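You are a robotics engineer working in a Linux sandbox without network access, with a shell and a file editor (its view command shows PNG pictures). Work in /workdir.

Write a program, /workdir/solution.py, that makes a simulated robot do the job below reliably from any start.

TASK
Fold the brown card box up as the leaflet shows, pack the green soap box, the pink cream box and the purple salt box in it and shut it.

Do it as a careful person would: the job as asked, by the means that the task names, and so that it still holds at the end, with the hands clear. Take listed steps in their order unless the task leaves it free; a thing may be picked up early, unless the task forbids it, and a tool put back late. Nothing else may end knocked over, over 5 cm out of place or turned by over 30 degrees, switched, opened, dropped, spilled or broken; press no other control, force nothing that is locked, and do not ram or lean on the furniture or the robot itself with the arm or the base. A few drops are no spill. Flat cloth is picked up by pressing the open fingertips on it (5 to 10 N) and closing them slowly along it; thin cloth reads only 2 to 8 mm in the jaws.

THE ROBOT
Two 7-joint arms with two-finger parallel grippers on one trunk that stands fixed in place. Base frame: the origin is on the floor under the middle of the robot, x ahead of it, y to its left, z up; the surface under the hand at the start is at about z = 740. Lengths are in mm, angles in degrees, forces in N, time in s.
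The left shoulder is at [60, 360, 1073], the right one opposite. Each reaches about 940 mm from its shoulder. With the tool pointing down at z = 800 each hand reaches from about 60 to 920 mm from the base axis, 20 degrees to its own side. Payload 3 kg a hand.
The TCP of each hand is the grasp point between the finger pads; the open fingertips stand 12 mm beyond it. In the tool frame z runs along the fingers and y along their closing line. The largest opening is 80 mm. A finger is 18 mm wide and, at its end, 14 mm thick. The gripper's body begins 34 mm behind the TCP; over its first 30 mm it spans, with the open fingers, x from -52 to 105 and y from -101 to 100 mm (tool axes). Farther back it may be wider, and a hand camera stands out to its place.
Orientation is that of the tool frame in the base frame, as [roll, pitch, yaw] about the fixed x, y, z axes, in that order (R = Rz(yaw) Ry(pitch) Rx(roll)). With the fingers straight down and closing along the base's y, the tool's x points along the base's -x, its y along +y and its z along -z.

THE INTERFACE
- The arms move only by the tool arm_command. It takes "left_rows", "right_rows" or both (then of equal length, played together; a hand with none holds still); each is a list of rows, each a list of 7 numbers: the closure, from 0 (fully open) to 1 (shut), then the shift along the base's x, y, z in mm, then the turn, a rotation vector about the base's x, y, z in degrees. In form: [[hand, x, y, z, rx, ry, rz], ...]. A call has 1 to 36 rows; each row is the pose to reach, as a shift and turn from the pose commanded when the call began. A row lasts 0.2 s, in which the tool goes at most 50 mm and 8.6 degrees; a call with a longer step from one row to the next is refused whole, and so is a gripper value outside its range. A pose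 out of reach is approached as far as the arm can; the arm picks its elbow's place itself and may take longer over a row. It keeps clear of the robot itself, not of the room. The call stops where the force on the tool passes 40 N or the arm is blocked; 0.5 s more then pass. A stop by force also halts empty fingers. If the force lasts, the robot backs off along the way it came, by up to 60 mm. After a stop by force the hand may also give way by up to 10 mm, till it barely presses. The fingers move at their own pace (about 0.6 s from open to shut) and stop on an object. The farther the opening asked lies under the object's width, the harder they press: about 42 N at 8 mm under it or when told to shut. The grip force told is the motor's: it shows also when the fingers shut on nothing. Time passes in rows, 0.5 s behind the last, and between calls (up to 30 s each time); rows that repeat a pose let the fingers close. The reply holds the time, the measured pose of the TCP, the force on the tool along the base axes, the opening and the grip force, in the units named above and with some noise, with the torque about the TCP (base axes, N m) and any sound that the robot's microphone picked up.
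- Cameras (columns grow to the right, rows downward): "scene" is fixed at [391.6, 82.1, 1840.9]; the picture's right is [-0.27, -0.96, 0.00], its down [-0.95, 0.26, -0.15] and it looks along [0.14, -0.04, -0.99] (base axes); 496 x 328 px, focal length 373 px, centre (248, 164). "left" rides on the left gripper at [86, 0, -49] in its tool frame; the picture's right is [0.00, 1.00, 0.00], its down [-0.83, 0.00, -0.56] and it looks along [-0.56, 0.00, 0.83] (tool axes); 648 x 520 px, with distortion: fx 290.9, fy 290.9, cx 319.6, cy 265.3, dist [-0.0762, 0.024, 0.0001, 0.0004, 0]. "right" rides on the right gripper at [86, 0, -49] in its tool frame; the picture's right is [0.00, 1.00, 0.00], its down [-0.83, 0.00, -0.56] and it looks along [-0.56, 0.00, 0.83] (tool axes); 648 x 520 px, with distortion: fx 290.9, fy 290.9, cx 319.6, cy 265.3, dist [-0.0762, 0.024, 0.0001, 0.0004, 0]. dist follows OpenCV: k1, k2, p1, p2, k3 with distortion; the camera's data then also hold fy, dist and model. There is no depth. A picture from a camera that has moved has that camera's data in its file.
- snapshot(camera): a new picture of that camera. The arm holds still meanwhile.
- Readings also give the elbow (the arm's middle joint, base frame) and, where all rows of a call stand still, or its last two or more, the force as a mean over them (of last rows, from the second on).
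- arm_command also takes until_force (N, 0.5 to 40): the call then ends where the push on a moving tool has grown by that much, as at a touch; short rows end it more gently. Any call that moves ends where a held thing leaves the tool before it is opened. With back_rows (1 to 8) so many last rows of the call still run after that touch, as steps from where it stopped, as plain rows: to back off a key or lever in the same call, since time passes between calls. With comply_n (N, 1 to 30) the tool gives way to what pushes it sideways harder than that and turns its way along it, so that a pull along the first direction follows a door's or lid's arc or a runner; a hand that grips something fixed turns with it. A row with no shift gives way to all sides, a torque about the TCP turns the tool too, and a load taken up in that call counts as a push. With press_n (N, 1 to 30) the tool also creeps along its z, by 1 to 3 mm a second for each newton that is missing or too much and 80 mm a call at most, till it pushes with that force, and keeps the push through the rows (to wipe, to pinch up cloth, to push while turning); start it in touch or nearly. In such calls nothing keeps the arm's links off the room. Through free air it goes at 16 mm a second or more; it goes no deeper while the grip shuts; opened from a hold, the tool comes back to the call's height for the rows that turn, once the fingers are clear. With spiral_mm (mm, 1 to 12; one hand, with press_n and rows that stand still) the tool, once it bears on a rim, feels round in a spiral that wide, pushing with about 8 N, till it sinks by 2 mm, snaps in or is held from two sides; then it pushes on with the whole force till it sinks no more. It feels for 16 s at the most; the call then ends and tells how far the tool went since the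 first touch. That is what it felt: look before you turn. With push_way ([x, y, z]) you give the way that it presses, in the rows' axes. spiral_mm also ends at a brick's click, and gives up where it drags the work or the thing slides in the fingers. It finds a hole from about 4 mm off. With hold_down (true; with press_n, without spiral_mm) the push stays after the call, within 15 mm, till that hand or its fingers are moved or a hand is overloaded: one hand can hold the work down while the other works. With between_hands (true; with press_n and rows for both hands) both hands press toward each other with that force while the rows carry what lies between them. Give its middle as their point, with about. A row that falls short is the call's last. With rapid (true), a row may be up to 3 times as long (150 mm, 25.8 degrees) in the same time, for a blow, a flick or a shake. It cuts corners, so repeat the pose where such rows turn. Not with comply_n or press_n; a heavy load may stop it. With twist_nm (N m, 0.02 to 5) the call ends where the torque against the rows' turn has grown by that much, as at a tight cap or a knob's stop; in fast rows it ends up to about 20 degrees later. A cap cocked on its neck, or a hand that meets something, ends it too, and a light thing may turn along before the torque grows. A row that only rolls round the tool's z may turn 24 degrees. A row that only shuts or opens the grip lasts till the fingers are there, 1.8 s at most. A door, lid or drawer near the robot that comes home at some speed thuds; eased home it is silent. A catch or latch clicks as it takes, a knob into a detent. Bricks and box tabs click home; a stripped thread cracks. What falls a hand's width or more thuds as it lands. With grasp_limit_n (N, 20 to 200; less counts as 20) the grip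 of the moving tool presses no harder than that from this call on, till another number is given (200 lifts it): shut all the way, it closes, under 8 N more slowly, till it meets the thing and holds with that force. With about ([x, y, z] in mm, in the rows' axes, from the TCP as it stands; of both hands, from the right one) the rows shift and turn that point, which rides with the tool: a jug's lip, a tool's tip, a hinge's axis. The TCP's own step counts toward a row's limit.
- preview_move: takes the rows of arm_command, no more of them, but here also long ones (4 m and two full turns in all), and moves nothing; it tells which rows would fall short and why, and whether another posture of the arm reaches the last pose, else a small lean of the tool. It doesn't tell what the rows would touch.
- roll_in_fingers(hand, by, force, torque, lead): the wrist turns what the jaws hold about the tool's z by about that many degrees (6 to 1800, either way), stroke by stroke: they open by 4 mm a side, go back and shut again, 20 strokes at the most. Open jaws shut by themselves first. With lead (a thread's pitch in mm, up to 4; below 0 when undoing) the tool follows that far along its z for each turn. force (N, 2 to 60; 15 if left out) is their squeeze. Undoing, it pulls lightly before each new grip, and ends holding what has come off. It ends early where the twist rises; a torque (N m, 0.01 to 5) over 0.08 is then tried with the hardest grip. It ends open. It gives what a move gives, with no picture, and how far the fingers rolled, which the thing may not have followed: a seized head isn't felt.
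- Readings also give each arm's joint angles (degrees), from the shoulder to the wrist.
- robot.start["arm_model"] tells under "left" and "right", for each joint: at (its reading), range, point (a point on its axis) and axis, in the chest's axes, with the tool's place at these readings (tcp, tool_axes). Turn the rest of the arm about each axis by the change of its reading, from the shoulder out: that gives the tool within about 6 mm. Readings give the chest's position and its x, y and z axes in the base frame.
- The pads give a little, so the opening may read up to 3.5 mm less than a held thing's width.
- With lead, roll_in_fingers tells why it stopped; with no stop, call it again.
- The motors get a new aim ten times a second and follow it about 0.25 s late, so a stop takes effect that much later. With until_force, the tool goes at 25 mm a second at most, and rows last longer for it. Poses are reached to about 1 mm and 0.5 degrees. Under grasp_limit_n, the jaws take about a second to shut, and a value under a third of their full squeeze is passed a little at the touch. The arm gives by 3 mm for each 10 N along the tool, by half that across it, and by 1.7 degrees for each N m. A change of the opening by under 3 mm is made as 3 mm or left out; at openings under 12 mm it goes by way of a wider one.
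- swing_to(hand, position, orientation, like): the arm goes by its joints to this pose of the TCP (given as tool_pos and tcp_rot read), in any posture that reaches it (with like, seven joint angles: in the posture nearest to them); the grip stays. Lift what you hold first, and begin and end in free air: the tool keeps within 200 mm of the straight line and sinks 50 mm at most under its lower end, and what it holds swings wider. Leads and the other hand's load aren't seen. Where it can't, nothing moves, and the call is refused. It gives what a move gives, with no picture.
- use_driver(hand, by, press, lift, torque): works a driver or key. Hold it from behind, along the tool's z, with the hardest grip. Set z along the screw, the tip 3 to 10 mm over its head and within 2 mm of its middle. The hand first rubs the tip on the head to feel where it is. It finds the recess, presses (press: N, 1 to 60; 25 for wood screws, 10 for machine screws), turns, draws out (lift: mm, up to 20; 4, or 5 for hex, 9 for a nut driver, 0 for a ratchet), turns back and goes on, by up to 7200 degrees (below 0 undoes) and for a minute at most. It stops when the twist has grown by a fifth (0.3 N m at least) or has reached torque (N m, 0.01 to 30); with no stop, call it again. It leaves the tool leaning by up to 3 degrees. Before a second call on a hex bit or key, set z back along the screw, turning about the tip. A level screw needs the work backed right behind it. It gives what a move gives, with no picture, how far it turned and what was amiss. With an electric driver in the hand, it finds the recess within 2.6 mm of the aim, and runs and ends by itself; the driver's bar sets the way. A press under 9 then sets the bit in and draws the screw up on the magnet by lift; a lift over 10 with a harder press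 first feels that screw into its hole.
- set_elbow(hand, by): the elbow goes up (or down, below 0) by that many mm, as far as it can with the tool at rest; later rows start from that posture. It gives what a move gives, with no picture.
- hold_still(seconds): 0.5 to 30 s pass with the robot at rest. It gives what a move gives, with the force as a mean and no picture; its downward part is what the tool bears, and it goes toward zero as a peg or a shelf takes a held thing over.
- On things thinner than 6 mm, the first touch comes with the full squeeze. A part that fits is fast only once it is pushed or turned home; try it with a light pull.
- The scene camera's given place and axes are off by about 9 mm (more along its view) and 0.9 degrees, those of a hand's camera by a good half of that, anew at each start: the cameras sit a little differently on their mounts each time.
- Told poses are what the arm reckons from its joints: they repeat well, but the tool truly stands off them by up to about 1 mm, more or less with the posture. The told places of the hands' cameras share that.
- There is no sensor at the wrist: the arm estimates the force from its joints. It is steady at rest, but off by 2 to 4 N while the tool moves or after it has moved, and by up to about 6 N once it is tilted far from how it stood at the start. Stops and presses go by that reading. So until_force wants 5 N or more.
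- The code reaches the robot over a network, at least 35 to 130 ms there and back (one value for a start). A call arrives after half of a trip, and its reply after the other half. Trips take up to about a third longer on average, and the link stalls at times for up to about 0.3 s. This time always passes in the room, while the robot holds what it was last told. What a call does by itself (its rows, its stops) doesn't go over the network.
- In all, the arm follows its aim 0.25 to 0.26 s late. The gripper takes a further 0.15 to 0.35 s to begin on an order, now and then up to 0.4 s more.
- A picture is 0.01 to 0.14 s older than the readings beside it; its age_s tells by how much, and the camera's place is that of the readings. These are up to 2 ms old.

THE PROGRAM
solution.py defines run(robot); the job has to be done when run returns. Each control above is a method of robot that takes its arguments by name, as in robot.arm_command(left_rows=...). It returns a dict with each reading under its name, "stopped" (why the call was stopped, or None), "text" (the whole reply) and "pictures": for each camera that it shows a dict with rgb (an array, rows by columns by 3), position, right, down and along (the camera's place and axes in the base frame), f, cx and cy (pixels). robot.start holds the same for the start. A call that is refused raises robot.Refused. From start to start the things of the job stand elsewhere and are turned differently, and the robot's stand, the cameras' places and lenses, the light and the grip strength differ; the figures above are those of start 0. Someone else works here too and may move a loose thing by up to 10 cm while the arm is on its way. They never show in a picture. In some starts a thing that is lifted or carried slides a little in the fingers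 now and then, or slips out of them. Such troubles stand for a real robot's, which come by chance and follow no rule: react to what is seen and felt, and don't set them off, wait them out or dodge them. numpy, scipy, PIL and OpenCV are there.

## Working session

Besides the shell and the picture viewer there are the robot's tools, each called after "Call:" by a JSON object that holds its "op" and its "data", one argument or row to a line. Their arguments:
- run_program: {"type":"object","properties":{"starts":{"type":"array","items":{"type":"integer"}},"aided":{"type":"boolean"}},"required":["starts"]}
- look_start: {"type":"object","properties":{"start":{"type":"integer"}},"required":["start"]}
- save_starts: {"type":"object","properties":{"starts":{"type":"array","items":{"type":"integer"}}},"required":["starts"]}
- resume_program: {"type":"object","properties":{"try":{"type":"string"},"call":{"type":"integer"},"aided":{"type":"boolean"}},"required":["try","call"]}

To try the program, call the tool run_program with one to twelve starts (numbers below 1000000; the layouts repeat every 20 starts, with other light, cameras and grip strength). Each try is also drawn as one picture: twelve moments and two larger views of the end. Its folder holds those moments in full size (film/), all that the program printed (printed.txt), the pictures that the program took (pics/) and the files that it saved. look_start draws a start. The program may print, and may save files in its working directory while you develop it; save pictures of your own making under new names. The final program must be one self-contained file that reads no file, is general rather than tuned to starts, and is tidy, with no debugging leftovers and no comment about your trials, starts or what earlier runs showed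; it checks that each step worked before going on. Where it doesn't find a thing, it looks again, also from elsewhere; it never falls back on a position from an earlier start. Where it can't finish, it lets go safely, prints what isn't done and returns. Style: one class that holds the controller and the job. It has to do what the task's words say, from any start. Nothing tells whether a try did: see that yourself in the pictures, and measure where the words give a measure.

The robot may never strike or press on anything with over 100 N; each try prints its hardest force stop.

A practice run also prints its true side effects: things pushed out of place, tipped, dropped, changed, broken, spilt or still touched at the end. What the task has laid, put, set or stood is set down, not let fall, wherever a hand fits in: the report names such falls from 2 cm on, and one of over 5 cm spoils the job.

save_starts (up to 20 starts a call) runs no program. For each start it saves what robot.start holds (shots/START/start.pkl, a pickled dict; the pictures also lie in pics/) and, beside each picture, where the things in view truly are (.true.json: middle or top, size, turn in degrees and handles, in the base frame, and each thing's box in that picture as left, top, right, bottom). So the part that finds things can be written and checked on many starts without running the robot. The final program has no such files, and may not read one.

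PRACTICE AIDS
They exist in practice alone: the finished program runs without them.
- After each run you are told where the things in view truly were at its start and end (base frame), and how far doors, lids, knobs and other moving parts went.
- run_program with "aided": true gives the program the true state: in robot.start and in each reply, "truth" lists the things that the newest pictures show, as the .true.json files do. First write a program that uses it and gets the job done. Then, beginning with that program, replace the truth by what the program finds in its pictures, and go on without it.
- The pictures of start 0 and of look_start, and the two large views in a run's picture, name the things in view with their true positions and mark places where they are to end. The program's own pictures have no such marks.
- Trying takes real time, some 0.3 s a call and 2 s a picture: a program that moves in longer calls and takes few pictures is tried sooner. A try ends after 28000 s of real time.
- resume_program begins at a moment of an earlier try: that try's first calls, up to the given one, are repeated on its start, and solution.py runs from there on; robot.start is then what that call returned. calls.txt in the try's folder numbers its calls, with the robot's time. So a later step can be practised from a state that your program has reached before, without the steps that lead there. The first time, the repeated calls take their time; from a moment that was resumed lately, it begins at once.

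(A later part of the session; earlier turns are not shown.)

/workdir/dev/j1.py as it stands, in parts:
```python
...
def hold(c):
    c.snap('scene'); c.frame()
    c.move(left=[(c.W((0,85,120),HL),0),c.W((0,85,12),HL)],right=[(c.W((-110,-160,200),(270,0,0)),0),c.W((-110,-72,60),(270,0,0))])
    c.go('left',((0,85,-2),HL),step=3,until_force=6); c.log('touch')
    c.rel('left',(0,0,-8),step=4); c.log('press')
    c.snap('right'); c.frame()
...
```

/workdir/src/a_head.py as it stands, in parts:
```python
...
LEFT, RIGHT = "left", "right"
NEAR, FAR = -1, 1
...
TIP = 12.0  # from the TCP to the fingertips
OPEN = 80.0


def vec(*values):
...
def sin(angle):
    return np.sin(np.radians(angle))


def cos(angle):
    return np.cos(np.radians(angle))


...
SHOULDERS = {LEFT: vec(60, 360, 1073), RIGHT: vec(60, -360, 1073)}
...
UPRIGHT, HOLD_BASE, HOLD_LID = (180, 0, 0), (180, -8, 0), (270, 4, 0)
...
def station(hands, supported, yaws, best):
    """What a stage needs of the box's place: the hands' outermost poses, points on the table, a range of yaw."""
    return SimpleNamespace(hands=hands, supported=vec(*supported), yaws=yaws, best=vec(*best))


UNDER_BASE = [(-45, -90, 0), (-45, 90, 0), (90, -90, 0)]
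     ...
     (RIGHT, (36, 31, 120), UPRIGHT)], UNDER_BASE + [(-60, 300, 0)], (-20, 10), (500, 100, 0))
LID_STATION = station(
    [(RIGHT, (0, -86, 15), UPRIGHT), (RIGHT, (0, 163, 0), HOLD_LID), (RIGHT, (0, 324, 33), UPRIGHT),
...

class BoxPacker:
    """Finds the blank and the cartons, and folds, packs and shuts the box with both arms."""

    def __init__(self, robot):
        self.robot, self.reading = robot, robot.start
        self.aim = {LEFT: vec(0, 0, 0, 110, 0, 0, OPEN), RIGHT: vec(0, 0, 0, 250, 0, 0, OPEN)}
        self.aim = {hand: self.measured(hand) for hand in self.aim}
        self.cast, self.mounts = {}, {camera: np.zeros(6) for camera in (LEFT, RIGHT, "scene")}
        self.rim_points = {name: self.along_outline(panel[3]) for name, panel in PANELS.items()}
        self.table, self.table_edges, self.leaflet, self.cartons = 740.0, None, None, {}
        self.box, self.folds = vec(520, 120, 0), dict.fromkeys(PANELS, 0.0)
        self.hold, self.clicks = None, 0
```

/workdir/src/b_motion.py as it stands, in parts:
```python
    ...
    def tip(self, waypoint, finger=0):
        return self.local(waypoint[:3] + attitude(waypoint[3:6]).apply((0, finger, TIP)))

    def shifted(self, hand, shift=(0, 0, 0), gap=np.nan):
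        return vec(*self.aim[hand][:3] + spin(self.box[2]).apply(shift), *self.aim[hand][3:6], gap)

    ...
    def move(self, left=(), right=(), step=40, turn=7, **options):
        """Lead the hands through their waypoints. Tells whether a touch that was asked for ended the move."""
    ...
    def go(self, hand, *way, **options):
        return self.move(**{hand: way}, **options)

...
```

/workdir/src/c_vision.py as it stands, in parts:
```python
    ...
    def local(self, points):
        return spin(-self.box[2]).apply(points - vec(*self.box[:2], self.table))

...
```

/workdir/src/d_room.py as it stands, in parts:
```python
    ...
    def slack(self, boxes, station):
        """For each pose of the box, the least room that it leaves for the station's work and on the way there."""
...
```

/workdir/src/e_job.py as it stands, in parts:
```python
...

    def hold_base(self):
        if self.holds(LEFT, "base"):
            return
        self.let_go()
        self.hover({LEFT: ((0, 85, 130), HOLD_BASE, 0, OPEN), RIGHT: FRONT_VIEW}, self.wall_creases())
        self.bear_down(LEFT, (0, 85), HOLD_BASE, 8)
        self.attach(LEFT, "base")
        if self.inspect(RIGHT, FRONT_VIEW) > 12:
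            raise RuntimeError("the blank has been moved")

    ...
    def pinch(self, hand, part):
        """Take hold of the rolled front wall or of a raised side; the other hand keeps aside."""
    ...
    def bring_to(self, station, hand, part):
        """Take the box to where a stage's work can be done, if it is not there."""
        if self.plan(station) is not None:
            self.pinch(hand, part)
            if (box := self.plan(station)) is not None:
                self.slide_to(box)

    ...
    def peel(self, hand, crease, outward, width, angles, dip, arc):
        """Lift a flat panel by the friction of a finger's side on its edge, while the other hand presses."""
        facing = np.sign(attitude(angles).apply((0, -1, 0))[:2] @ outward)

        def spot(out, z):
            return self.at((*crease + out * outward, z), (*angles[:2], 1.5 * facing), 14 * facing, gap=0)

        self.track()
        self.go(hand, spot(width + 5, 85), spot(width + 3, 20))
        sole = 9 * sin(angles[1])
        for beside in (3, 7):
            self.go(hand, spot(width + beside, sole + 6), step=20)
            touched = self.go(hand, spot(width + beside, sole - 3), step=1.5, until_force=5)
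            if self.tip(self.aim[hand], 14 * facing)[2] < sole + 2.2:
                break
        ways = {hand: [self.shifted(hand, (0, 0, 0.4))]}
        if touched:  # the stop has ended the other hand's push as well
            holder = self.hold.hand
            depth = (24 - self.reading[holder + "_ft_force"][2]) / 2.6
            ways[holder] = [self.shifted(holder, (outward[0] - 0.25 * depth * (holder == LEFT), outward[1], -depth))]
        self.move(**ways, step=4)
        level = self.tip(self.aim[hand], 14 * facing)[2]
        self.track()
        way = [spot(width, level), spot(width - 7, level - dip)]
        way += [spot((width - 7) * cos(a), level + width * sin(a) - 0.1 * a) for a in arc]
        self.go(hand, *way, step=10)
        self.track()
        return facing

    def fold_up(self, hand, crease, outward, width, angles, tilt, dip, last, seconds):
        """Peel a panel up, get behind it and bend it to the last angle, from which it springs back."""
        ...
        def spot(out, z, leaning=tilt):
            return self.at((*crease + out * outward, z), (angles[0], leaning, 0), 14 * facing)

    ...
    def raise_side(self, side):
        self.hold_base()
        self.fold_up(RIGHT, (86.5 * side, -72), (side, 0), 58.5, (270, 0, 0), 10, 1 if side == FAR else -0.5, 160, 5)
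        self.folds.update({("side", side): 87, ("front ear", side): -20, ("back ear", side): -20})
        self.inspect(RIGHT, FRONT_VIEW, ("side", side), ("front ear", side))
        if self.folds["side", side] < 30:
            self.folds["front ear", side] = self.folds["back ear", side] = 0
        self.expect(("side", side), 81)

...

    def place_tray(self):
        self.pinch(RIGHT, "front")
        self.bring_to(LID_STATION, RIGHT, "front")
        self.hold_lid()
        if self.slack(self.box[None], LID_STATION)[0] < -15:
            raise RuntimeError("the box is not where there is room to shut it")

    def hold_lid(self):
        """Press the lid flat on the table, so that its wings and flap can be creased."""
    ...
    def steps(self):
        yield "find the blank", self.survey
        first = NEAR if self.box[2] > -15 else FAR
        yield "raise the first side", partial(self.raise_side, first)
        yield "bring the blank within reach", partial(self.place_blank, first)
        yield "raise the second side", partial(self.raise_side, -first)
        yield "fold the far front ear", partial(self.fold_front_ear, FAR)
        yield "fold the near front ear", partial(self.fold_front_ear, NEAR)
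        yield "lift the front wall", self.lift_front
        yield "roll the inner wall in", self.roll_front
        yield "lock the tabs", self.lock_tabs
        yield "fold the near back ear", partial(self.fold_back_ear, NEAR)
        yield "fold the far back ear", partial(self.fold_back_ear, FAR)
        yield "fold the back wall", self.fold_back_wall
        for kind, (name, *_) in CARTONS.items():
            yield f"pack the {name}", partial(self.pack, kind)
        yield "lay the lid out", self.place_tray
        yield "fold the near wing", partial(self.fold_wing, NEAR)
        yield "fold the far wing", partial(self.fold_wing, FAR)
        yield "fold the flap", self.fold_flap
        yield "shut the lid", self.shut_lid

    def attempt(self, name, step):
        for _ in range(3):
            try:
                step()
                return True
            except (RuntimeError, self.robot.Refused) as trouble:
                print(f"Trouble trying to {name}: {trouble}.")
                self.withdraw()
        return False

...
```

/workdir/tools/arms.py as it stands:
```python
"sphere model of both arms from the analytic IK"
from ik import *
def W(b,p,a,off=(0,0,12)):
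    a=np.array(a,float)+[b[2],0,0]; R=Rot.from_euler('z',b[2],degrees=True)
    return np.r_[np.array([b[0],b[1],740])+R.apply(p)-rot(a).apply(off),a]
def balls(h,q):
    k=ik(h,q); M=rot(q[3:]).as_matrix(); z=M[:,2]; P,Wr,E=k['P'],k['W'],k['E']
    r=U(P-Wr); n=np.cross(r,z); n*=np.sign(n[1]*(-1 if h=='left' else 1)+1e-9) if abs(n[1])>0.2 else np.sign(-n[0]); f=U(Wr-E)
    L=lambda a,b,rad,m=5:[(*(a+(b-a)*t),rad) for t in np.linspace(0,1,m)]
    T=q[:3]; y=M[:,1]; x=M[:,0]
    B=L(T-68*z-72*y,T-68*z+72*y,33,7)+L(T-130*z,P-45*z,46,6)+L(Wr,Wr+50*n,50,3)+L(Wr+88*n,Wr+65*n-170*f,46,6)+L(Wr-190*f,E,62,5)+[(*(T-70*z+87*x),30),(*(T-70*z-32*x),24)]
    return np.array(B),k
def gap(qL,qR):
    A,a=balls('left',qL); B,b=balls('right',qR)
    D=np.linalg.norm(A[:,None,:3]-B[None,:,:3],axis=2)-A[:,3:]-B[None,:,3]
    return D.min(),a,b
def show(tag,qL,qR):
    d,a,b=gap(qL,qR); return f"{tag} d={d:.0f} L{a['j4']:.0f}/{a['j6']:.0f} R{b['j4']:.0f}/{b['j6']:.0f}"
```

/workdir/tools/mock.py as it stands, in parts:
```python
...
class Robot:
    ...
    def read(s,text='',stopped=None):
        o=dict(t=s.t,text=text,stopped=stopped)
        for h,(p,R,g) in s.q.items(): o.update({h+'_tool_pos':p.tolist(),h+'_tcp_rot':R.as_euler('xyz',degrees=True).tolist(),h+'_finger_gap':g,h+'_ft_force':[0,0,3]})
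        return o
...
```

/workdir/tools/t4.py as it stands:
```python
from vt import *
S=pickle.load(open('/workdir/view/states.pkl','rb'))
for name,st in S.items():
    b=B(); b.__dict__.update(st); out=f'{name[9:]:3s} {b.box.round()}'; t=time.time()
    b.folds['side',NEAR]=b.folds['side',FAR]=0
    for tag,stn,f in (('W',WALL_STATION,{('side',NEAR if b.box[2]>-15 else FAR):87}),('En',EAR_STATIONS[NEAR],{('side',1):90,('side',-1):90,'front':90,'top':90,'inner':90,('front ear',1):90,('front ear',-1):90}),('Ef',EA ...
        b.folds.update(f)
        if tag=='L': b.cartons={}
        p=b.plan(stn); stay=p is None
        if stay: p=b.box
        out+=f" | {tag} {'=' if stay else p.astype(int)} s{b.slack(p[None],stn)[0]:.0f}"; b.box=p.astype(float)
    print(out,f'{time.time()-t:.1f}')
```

```bash
cd /workdir; python - <<'EOF'
p='src/a_head.py'; s=open(p).read()
old=s[s.index("LID_STATION = station("):s.index("\n\nclass BoxPacker")]
new='''WING_STATION = station(
    [(RIGHT, (0, -86, 15), UPRIGHT), (RIGHT, (0, 163, 0), HOLD_LID), (LEFT, (-152, 288, 0), (90, 21, 0))],
    UNDER_BASE + [(-135, 288, 0)], (-25, -15), (520, -20, -20))
LID_STATION = station(
    [(RIGHT, (0, -86, 15), UPRIGHT), (RIGHT, (0, 163, 0), HOLD_LID), (RIGHT, (0, 324, 33), UPRIGHT),
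     (LEFT, (152, 288, 0), (90, 21, 0)), (LEFT, (0, 390, 0), UPRIGHT), (LEFT, (0, 70, 45), (180, 0, 42))],
    UNDER_BASE + [(-60, 370, 0)], (-15, 5), (545, -130, 0))
'''
s=s.replace(old,new)
s=s.replace("self.hold, self.clicks = None, 0","self.hold, self.clicks, self.failures = None, 0, 0")
open(p,'w').write(s)

p='src/e_job.py'; s=open(p).read()
def rep(a,b):
    global s
    assert s.count(a)==1,(s.count(a),a); s=s.replace(a,b)
rep('''        ways = {hand: [self.shifted(hand, (0, 0, 0.4))]}
        if touched:  # the stop has ended the other hand's push as well
            holder = self.hold.hand
            depth = (24 - self.reading[holder + "_ft_force"][2]) / 2.6
            ways[holder] = [self.shifted(holder, (outward[0] - 0.25 * depth * (holder == LEFT), outward[1], -depth))]
        self.move(**ways, step=4)
''','''        self.go(hand, self.shifted(hand, (0, 0, 0.4)))
        self.press_harder(outward)
''')
rep("            touched = self.go(hand, spot(width + beside, sole - 3)","            self.go(hand, spot(width + beside, sole - 3)")
rep('''        way = [spot(width, level), spot(width - 7, level - dip)]
        way += [spot((width - 7) * cos(a), level + width * sin(a) - 0.1 * a) for a in arc]
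''','''        way = [spot(width, level), spot(width - 7, level - dip)]
        more = min(self.failures, 2) + 2 * (outward[0] < 0)
        way += [spot((width - 7 - more * min(a / 15, 1)) * cos(a), level + width * sin(a) - 0.1 * a) for a in arc]
''')
rep('''    def hold_base(self):''','''    def press_harder(self, brace):
        """Bring the holding hand's push to full strength, braced against a shove; a pressing arm strays outward."""
        hand = self.hold.hand
        inward = (self.local(SHOULDERS[hand]) - self.tip(self.aim[hand]))[:2]
        for share in (1, 0):
            depth = (HOLDING_FORCE - self.reading[hand + "_ft_force"][2]) / 2.6
            if share or depth > 1:
                shift = share * brace + 0.25 * depth * inward / np.linalg.norm(inward)
                self.go(hand, self.shifted(hand, (*shift, -depth)), step=4)

    def hold_base(self):''')
rep("58.5, (270, 0, 0), 10, 1 if side == FAR else -0.5, 160, 5)","58.5, (270, 8 * (side == NEAR), 0), 10, dip, 160, 5)")
rep('''        self.hold_base()
        self.fold_up(RIGHT''','''        self.hold_base()
        dip = 1 if side == FAR else -0.5
        self.fold_up(RIGHT''')
rep('''    def place_tray(self):
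        self.pinch(RIGHT, "front")
        self.bring_to(LID_STATION, RIGHT, "front")
        self.hold_lid()
        if self.slack(self.box[None], LID_STATION)[0] < -15:
''','''    def place_tray(self, station):
        self.bring_to(station, RIGHT, "front")
        self.hold_lid()
        if self.slack(self.box[None], station)[0] < -15:
''')
rep('''        yield "lay the lid out", self.place_tray
        yield "fold the near wing", partial(self.fold_wing, NEAR)
''','''        yield "lay the lid out", partial(self.place_tray, WING_STATION)
        yield "fold the near wing", partial(self.fold_wing, NEAR)
        yield "bring the lid within reach", partial(self.place_tray, LID_STATION)
''')
rep("        for _ in range(3):\n            try:\n                step()","        for self.failures in range(5):\n            try:\n                step()")
open(p,'w').write(s)
p='src/a_head.py'; s=open(p).read()
rep("OPEN = 80.0\n","OPEN = 80.0\nHOLDING_FORCE = 29.0\n")
open(p,'w').write(s)
EOF
cd tools; sed -i "s/('L',LID_STATION,{})/('N',WING_STATION,{('back',):0}),('L',LID_STATION,{('wing',-1):96})/; s/if tag=='L': b.cartons={}/if tag=='N': b.cartons={}; b.folds['back']=30/" t4.py; python t4.py | sed 's/| W.*| T/T/'; python mock.py
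```

```text
0   [687. 137.  36.] T = s27 | N [524 -20 -20] s73 | L [ 548 -140    0] s57 1.5
11  [508. 234.   6.] T = s31 | N [452 -20 -15] s30 | L [ 440 -140    5] s35 1.4
19  [453. 137.  -3.] T = s84 | N [452  20 -15] s30 | L [ 440 -120    5] s29 1.3
9   [467. 207. -44.] T = s33 | N [524 -20 -20] s73 | L [ 548 -140    0] s40 1.4
10  [575.  59. -34.] T = s87 | N [524 -20 -20] s78 | L [ 548 -140    0] s57 1.4
17  [438.  46.  21.] T = s35 | N [500 -20 -15] s35 | L [ 500 -120    5] s28 1.5
18  [458. 196. -26.] T = s36 | N = s45 | L [ 488 -140    5] s31 1.6
20  [687. 138.  35.] T = s27 | N [524 -20 -20] s73 | L [ 548 -140    0] s57 1.5
29  [468. 206. -44.] T = s35 | N [524 -20 -20] s76 | L [ 548 -140    0] s43 1.3
3   [651.  58.  19.] T = s27 | N [524 -20 -20] s74 | L [ 548 -140    0] s46 1.4
5   [593.  -7. -20.] T = s49 | N [524 -20 -20] s73 | L [ 548 -140    0] s57 1.4
6   [516. 199.  16.] T = s34 | N [524 -20 -20] s78 | L [ 548 -140    0] s56 1.4
The box is folded, packed and shut.
045_start0 446 221
```

```bash
cd /workdir; ls; cat src/a_head.py src/b_motion.py
```

```text
dev
pics
runs
shots
solution.py
src
start0
tools
view
"""Fold a card mailer box from its flat blank, pack three cartons in it and shut it.

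Box frame: the origin is on the table under the middle of the base, Y points to the lid, X to the
side that is farther from the robot, z up. A hand's attitude is (heading, tilt, roll): heading is
the direction of its camera side, tilt leans the wrist to that side and roll along the closing
line. Lengths are in mm, angles in degrees, forces in N.
"""
from contextlib import suppress
from functools import partial
from types import SimpleNamespace

import cv2
import numpy as np
from scipy.optimize import least_squares
from scipy.spatial import ConvexHull
from scipy.spatial.transform import Rotation

LEFT, RIGHT = "left", "right"
NEAR, FAR = -1, 1
CARD = 3.0
TIP = 12.0  # from the TCP to the fingertips
OPEN = 80.0
HOLDING_FORCE = 29.0


def vec(*values):
    return np.array(values, float)


def sin(angle):
    return np.sin(np.radians(angle))


def cos(angle):
    return np.cos(np.radians(angle))


def spin(angle):
    return Rotation.from_euler("z", angle, degrees=True)


def attitude(angles):
    return Rotation.from_euler("xyz", (angles[2] + 180, angles[1], angles[0]), degrees=True)


def both_halves(half):
    return half + [(-x, y) for x, y in reversed(half)]


# The blank, parents first. Each panel: parent, a point on its crease, the axis it folds about, outline.
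PANELS = {
    "base": (None, (0, 0), (1, 0), both_halves([(86.5, -91.5), (86.5, 91.5)])),
    "front": ("base", (0, -91.5), (-1, 0), both_halves([(86.5, -149.5), (86.5, -91.5)])),
    "top": ("front", (0, -149.5), (-1, 0), both_halves([(84, -156.3), (85, -149.5)])),
    "inner": ("top", (0, -156.3), (-1, 0),
              both_halves([(29, -213.5), (31, -216.5), (65, -216.5), (67, -213.5), (81.5, -213.5), (84, -156.3)])),
    "back": ("base", (0, 91.5), (1, 0), both_halves([(86.5, 91.5), (86.5, 149.7)])),
    "lid": ("back", (0, 149.7), (1, 0), both_halves([(83, 149.7), (83, 323)])),
    "flap": ("lid", (0, 323), (1, 0), both_halves([(77.3, 323), (66.5, 371.7)])),
}
SIDE = [(86.5, -88), (145, -88), (145, 88), (86.5, 88)]
FRONT_EAR = [(88, -88), (143.3, -88), (143.3, -128), (133.5, -149), (88, -149)]
BACK_EAR = [(88, 88), (143.3, 88), (143.3, 127), (133.5, 147.6), (88, 147.6)]
WING = [(81.7, 154), (98, 161.3), (112, 174.7), (122, 189), (132.5, 212), (132.5, 297), (81.7, 316)]
for s in (NEAR, FAR):
    PANELS["side", s] = "base", (s * 86.5, 0), (0, -s), [(s * x, y) for x, y in SIDE]
    PANELS["front ear", s] = ("side", s), (0, -88), (-1, 0), [(s * x, y) for x, y in FRONT_EAR]
    PANELS["back ear", s] = ("side", s), (0, 88), (1, 0), [(s * x, y) for x, y in BACK_EAR]
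    PANELS["wing", s] = "lid", (s * 81.7, 0), (0, -s), [(s * x, y) for x, y in WING]

# Pixel classes, told apart by their colour against the table's.
OTHER, TABLE, BROWN, GREEN, PINK, PURPLE = range(6)

# Top-down maps of the table: corner, cells along x and y, cell size.
MAP_CORNER, MAP_SHAPE, CELL = vec(150, -620), (230, 360), 4.0

# Cartons in packing order: name, size, place in the box and the hand's heading there.
CARTONS = {
    GREEN: ("green soap box", (75, 48, 22), (-33, 31), 270),
    PINK: ("pink cream box", (95, 30, 22), (8, -38), 180),
    PURPLE: ("purple salt box", (70, 45, 22), (36, 31), 180),
}
LOOKOUTS = (380, -170), (560, -330), (520, -40)
LEAFLET_WIDTH, LEAFLET_LEAN = 420, 27

SHOULDERS = {LEFT: vec(60, 360, 1073), RIGHT: vec(60, -360, 1073)}
# A hand's outermost points, from its fingertips in the tool frame: fingers, palm ends, camera, back.
HAND = vec((0, 20, 0), (0, -20, 0), (0, 101, -46), (0, -101, -46), (105, 0, -60), (-52, 0, -60))
UPRIGHT, HOLD_BASE, HOLD_LID = (180, 0, 0), (180, -8, 0), (270, 4, 0)
# Where a hand stands to look at the box: fingertips and attitude.
FRONT_VIEW = (-30, -165, 150), (270, 0, 0), 0, OPEN
BACK_VIEW = (0, 190, 150), (90, 0, 0), 0, OPEN
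SIDE_VIEW = (0, 250, 240), (90, -10, 0), 0, OPEN
LID_VIEW = (0, 340, 150), (90, 5, 0), 0, OPEN


def station(hands, supported, yaws, best):
    """What a stage needs of the box's place: the hands' outermost poses, points on the table, a range of yaw."""
    return SimpleNamespace(hands=hands, supported=vec(*supported), yaws=yaws, best=vec(*best))


UNDER_BASE = [(-45, -90, 0), (-45, 90, 0), (90, -90, 0)]
WALL_STATION = station(
    [(LEFT, (0, 85, 0), HOLD_BASE), (RIGHT, (0, -232, 0), UPRIGHT), (RIGHT, (164, -76, 0), (270, 10, 0)),
     (RIGHT, (155, -128, 26), (270, 12, -20)), (RIGHT, (-155, -128, 26), (270, 12, 20))],
    [(-95, -90, 0), (-95, 130, 0), (-30, -235, 0)], (-15, 15), (500, 130, 0))
EAR_STATIONS = {s: station(
    [(RIGHT, (0, -86, 15), UPRIGHT), (LEFT, (s * 126, 100, 36), (90, 6, 0)), (LEFT, (s * 86, 135, 36), (90, 6, 0))],
    UNDER_BASE, (-30, -5), (500, 115, -20)) for s in (NEAR, FAR)}
TIPPING_STATION = station(
    [(LEFT, (0, -86, 15), UPRIGHT), (LEFT, (0, 14, 159), (180, 0, 60)), (LEFT, (0, 106, 182), (180, 0, 90)),
     (RIGHT, (36, 31, 120), UPRIGHT)], UNDER_BASE + [(-60, 300, 0)], (-20, 10), (500, 100, 0))
WING_STATION = station(
    [(RIGHT, (0, -86, 15), UPRIGHT), (RIGHT, (0, 163, 0), HOLD_LID), (LEFT, (-152, 288, 0), (90, 21, 0))],
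    UNDER_BASE + [(-135, 288, 0)], (-25, -15), (520, -20, -20))
LID_STATION = station(
    [(RIGHT, (0, -86, 15), UPRIGHT), (RIGHT, (0, 163, 0), HOLD_LID), (RIGHT, (0, 324, 33), UPRIGHT),
     (LEFT, (152, 288, 0), (90, 21, 0)), (LEFT, (0, 390, 0), UPRIGHT), (LEFT, (0, 70, 45), (180, 0, 42))],
    UNDER_BASE + [(-60, 370, 0)], (-15, 5), (545, -130, 0))


class BoxPacker:
    """Finds the blank and the cartons, and folds, packs and shuts the box with both arms."""

    def __init__(self, robot):
        self.robot, self.reading = robot, robot.start
        self.aim = {LEFT: vec(0, 0, 0, 110, 0, 0, OPEN), RIGHT: vec(0, 0, 0, 250, 0, 0, OPEN)}
        self.aim = {hand: self.measured(hand) for hand in self.aim}
        self.cast, self.mounts = {}, {camera: np.zeros(6) for camera in (LEFT, RIGHT, "scene")}
        self.rim_points = {name: self.along_outline(panel[3]) for name, panel in PANELS.items()}
        self.table, self.table_edges, self.leaflet, self.cartons = 740.0, None, None, {}
        self.box, self.folds = vec(520, 120, 0), dict.fromkeys(PANELS, 0.0)
        self.hold, self.clicks, self.failures = None, 0, 0

    # ------------------------------------------------------------------ motion
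    # A waypoint is the TCP's place, the attitude and the opening; an opening of NaN keeps the last one.

    def measured(self, hand):
        roll, tilt, heading = self.reading[hand + "_tcp_rot"]
        heading += 360 * round((self.aim[hand][3] - heading) / 360)
        return vec(*self.reading[hand + "_tool_pos"], heading, tilt, roll % 360 - 180, self.aim[hand][6])

    def at(self, point, angles, finger=0, gap=np.nan):
        """Waypoint with the fingertips on a box-frame point; finger picks a spot along the closing line."""
        angles = vec(*angles) + (self.box[2], 0, 0)
        return vec(*self.world(vec(*point)) - attitude(angles).apply((0, finger, TIP)), *angles, gap)

    def tip(self, waypoint, finger=0):
        return self.local(waypoint[:3] + attitude(waypoint[3:6]).apply((0, finger, TIP)))

    def shifted(self, hand, shift=(0, 0, 0), gap=np.nan):
        return vec(*self.aim[hand][:3] + spin(self.box[2]).apply(shift), *self.aim[hand][3:6], gap)

    def opening(self, hand):
        return self.reading[hand + "_finger_gap"]

    def rows_through(self, ways, step, turn):
        """Cut the hands' ways into rows that they play together."""
        rows = {hand: [self.aim[hand]] for hand in ways}
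        for index in range(max(map(len, ways.values()))):
            legs = {hand: np.nan_to_num(way[min(index, len(way) - 1)] - rows[hand][-1]) for hand, way in ways.items()}
            length = max(max(np.linalg.norm(leg[:3]) / step, np.linalg.norm(leg[3:6]) / turn) for leg in legs.values())
            count = int(length - 1e-6) + 1
            for hand, leg in legs.items():
                start = rows[hand][-1]
                rows[hand] += [start + leg * vec(*[(k + 1) / count] * 6, 1) for k in range(count)]
        return {hand: np.array(rows[hand][1:]) for hand in ways}

    def command(self, hand, row):
        turn = attitude(row[3:6]) * attitude(self.aim[hand][3:6]).inv()
        return vec(np.clip(1 - row[6] / OPEN, 0, 1), *(row - self.aim[hand])[:3], *turn.as_rotvec(degrees=True)).tolist()

    def move(self, left=(), right=(), step=40, turn=7, **options):
        """Lead the hands through their waypoints. Tells whether a touch that was asked for ended the move."""
        rows = self.rows_through({hand: way for hand, way in ((LEFT, left), (RIGHT, right)) if len(way)}, step, turn)
        while all(map(len, rows.values())):
            turned = np.max([np.abs(rows[hand][:36, 3:6] - self.aim[hand][3:6]).sum(1) for hand in rows], 0)
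            count = int(np.cumprod(turned < 150).sum())
            self.reading = self.robot.arm_command(
                **{hand + "_rows": [self.command(hand, row) for row in rows[hand][:count]] for hand in rows}, **options)
            self.clicks += self.reading["text"].partition("heard:")[2].partition("\n")[0].count("click")
            for hand in rows:
                self.aim[hand], rows[hand] = rows[hand][count - 1], rows[hand][count:]
            if self.reading["stopped"]:
                self.aim = {hand: self.measured(hand) for hand in self.aim}
                if "until_force" in options and "as much as was asked" in self.reading["text"]:
                    return True
                raise RuntimeError(f"a move was cut short ({self.reading['stopped']})")
            if "out of reach" in self.reading["text"] and self.resync(rows):
                raise RuntimeError("a pose was out of reach")
        return False

    def resync(self, hands):
        """Take the measured pose as the aim of each hand that stands well off its aim; tells whether one did."""
        astray = [hand for hand in hands if np.linalg.norm((self.measured(hand) - self.aim[hand])[:6]) > 5]
        self.aim.update({hand: self.measured(hand) for hand in astray})
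        return bool(astray)

    def go(self, hand, *way, **options):
        return self.move(**{hand: way}, **options)

    def wait(self, seconds):
        self.reading = self.robot.hold_still(seconds=seconds)

    def grip(self, hand, gap, rows=4, **options):
        self.go(hand, *[self.shifted(hand, gap=gap)] * rows, **options)

    def risen(self, hand, height):
        return self.shifted(hand, (0, 0, max(0, height - self.tip(self.aim[hand])[2])))

    def parked(self, hand):
        """The way up and aside to where a hand is clear of the other's work."""
        side = 1 if hand == LEFT else -1
        aside = max(380, side * self.box[1] + 330)
        return [self.risen(hand, 130), vec(400, side * aside, self.table + 230, 180 - 50 * side, 0, 0, np.nan)]
```

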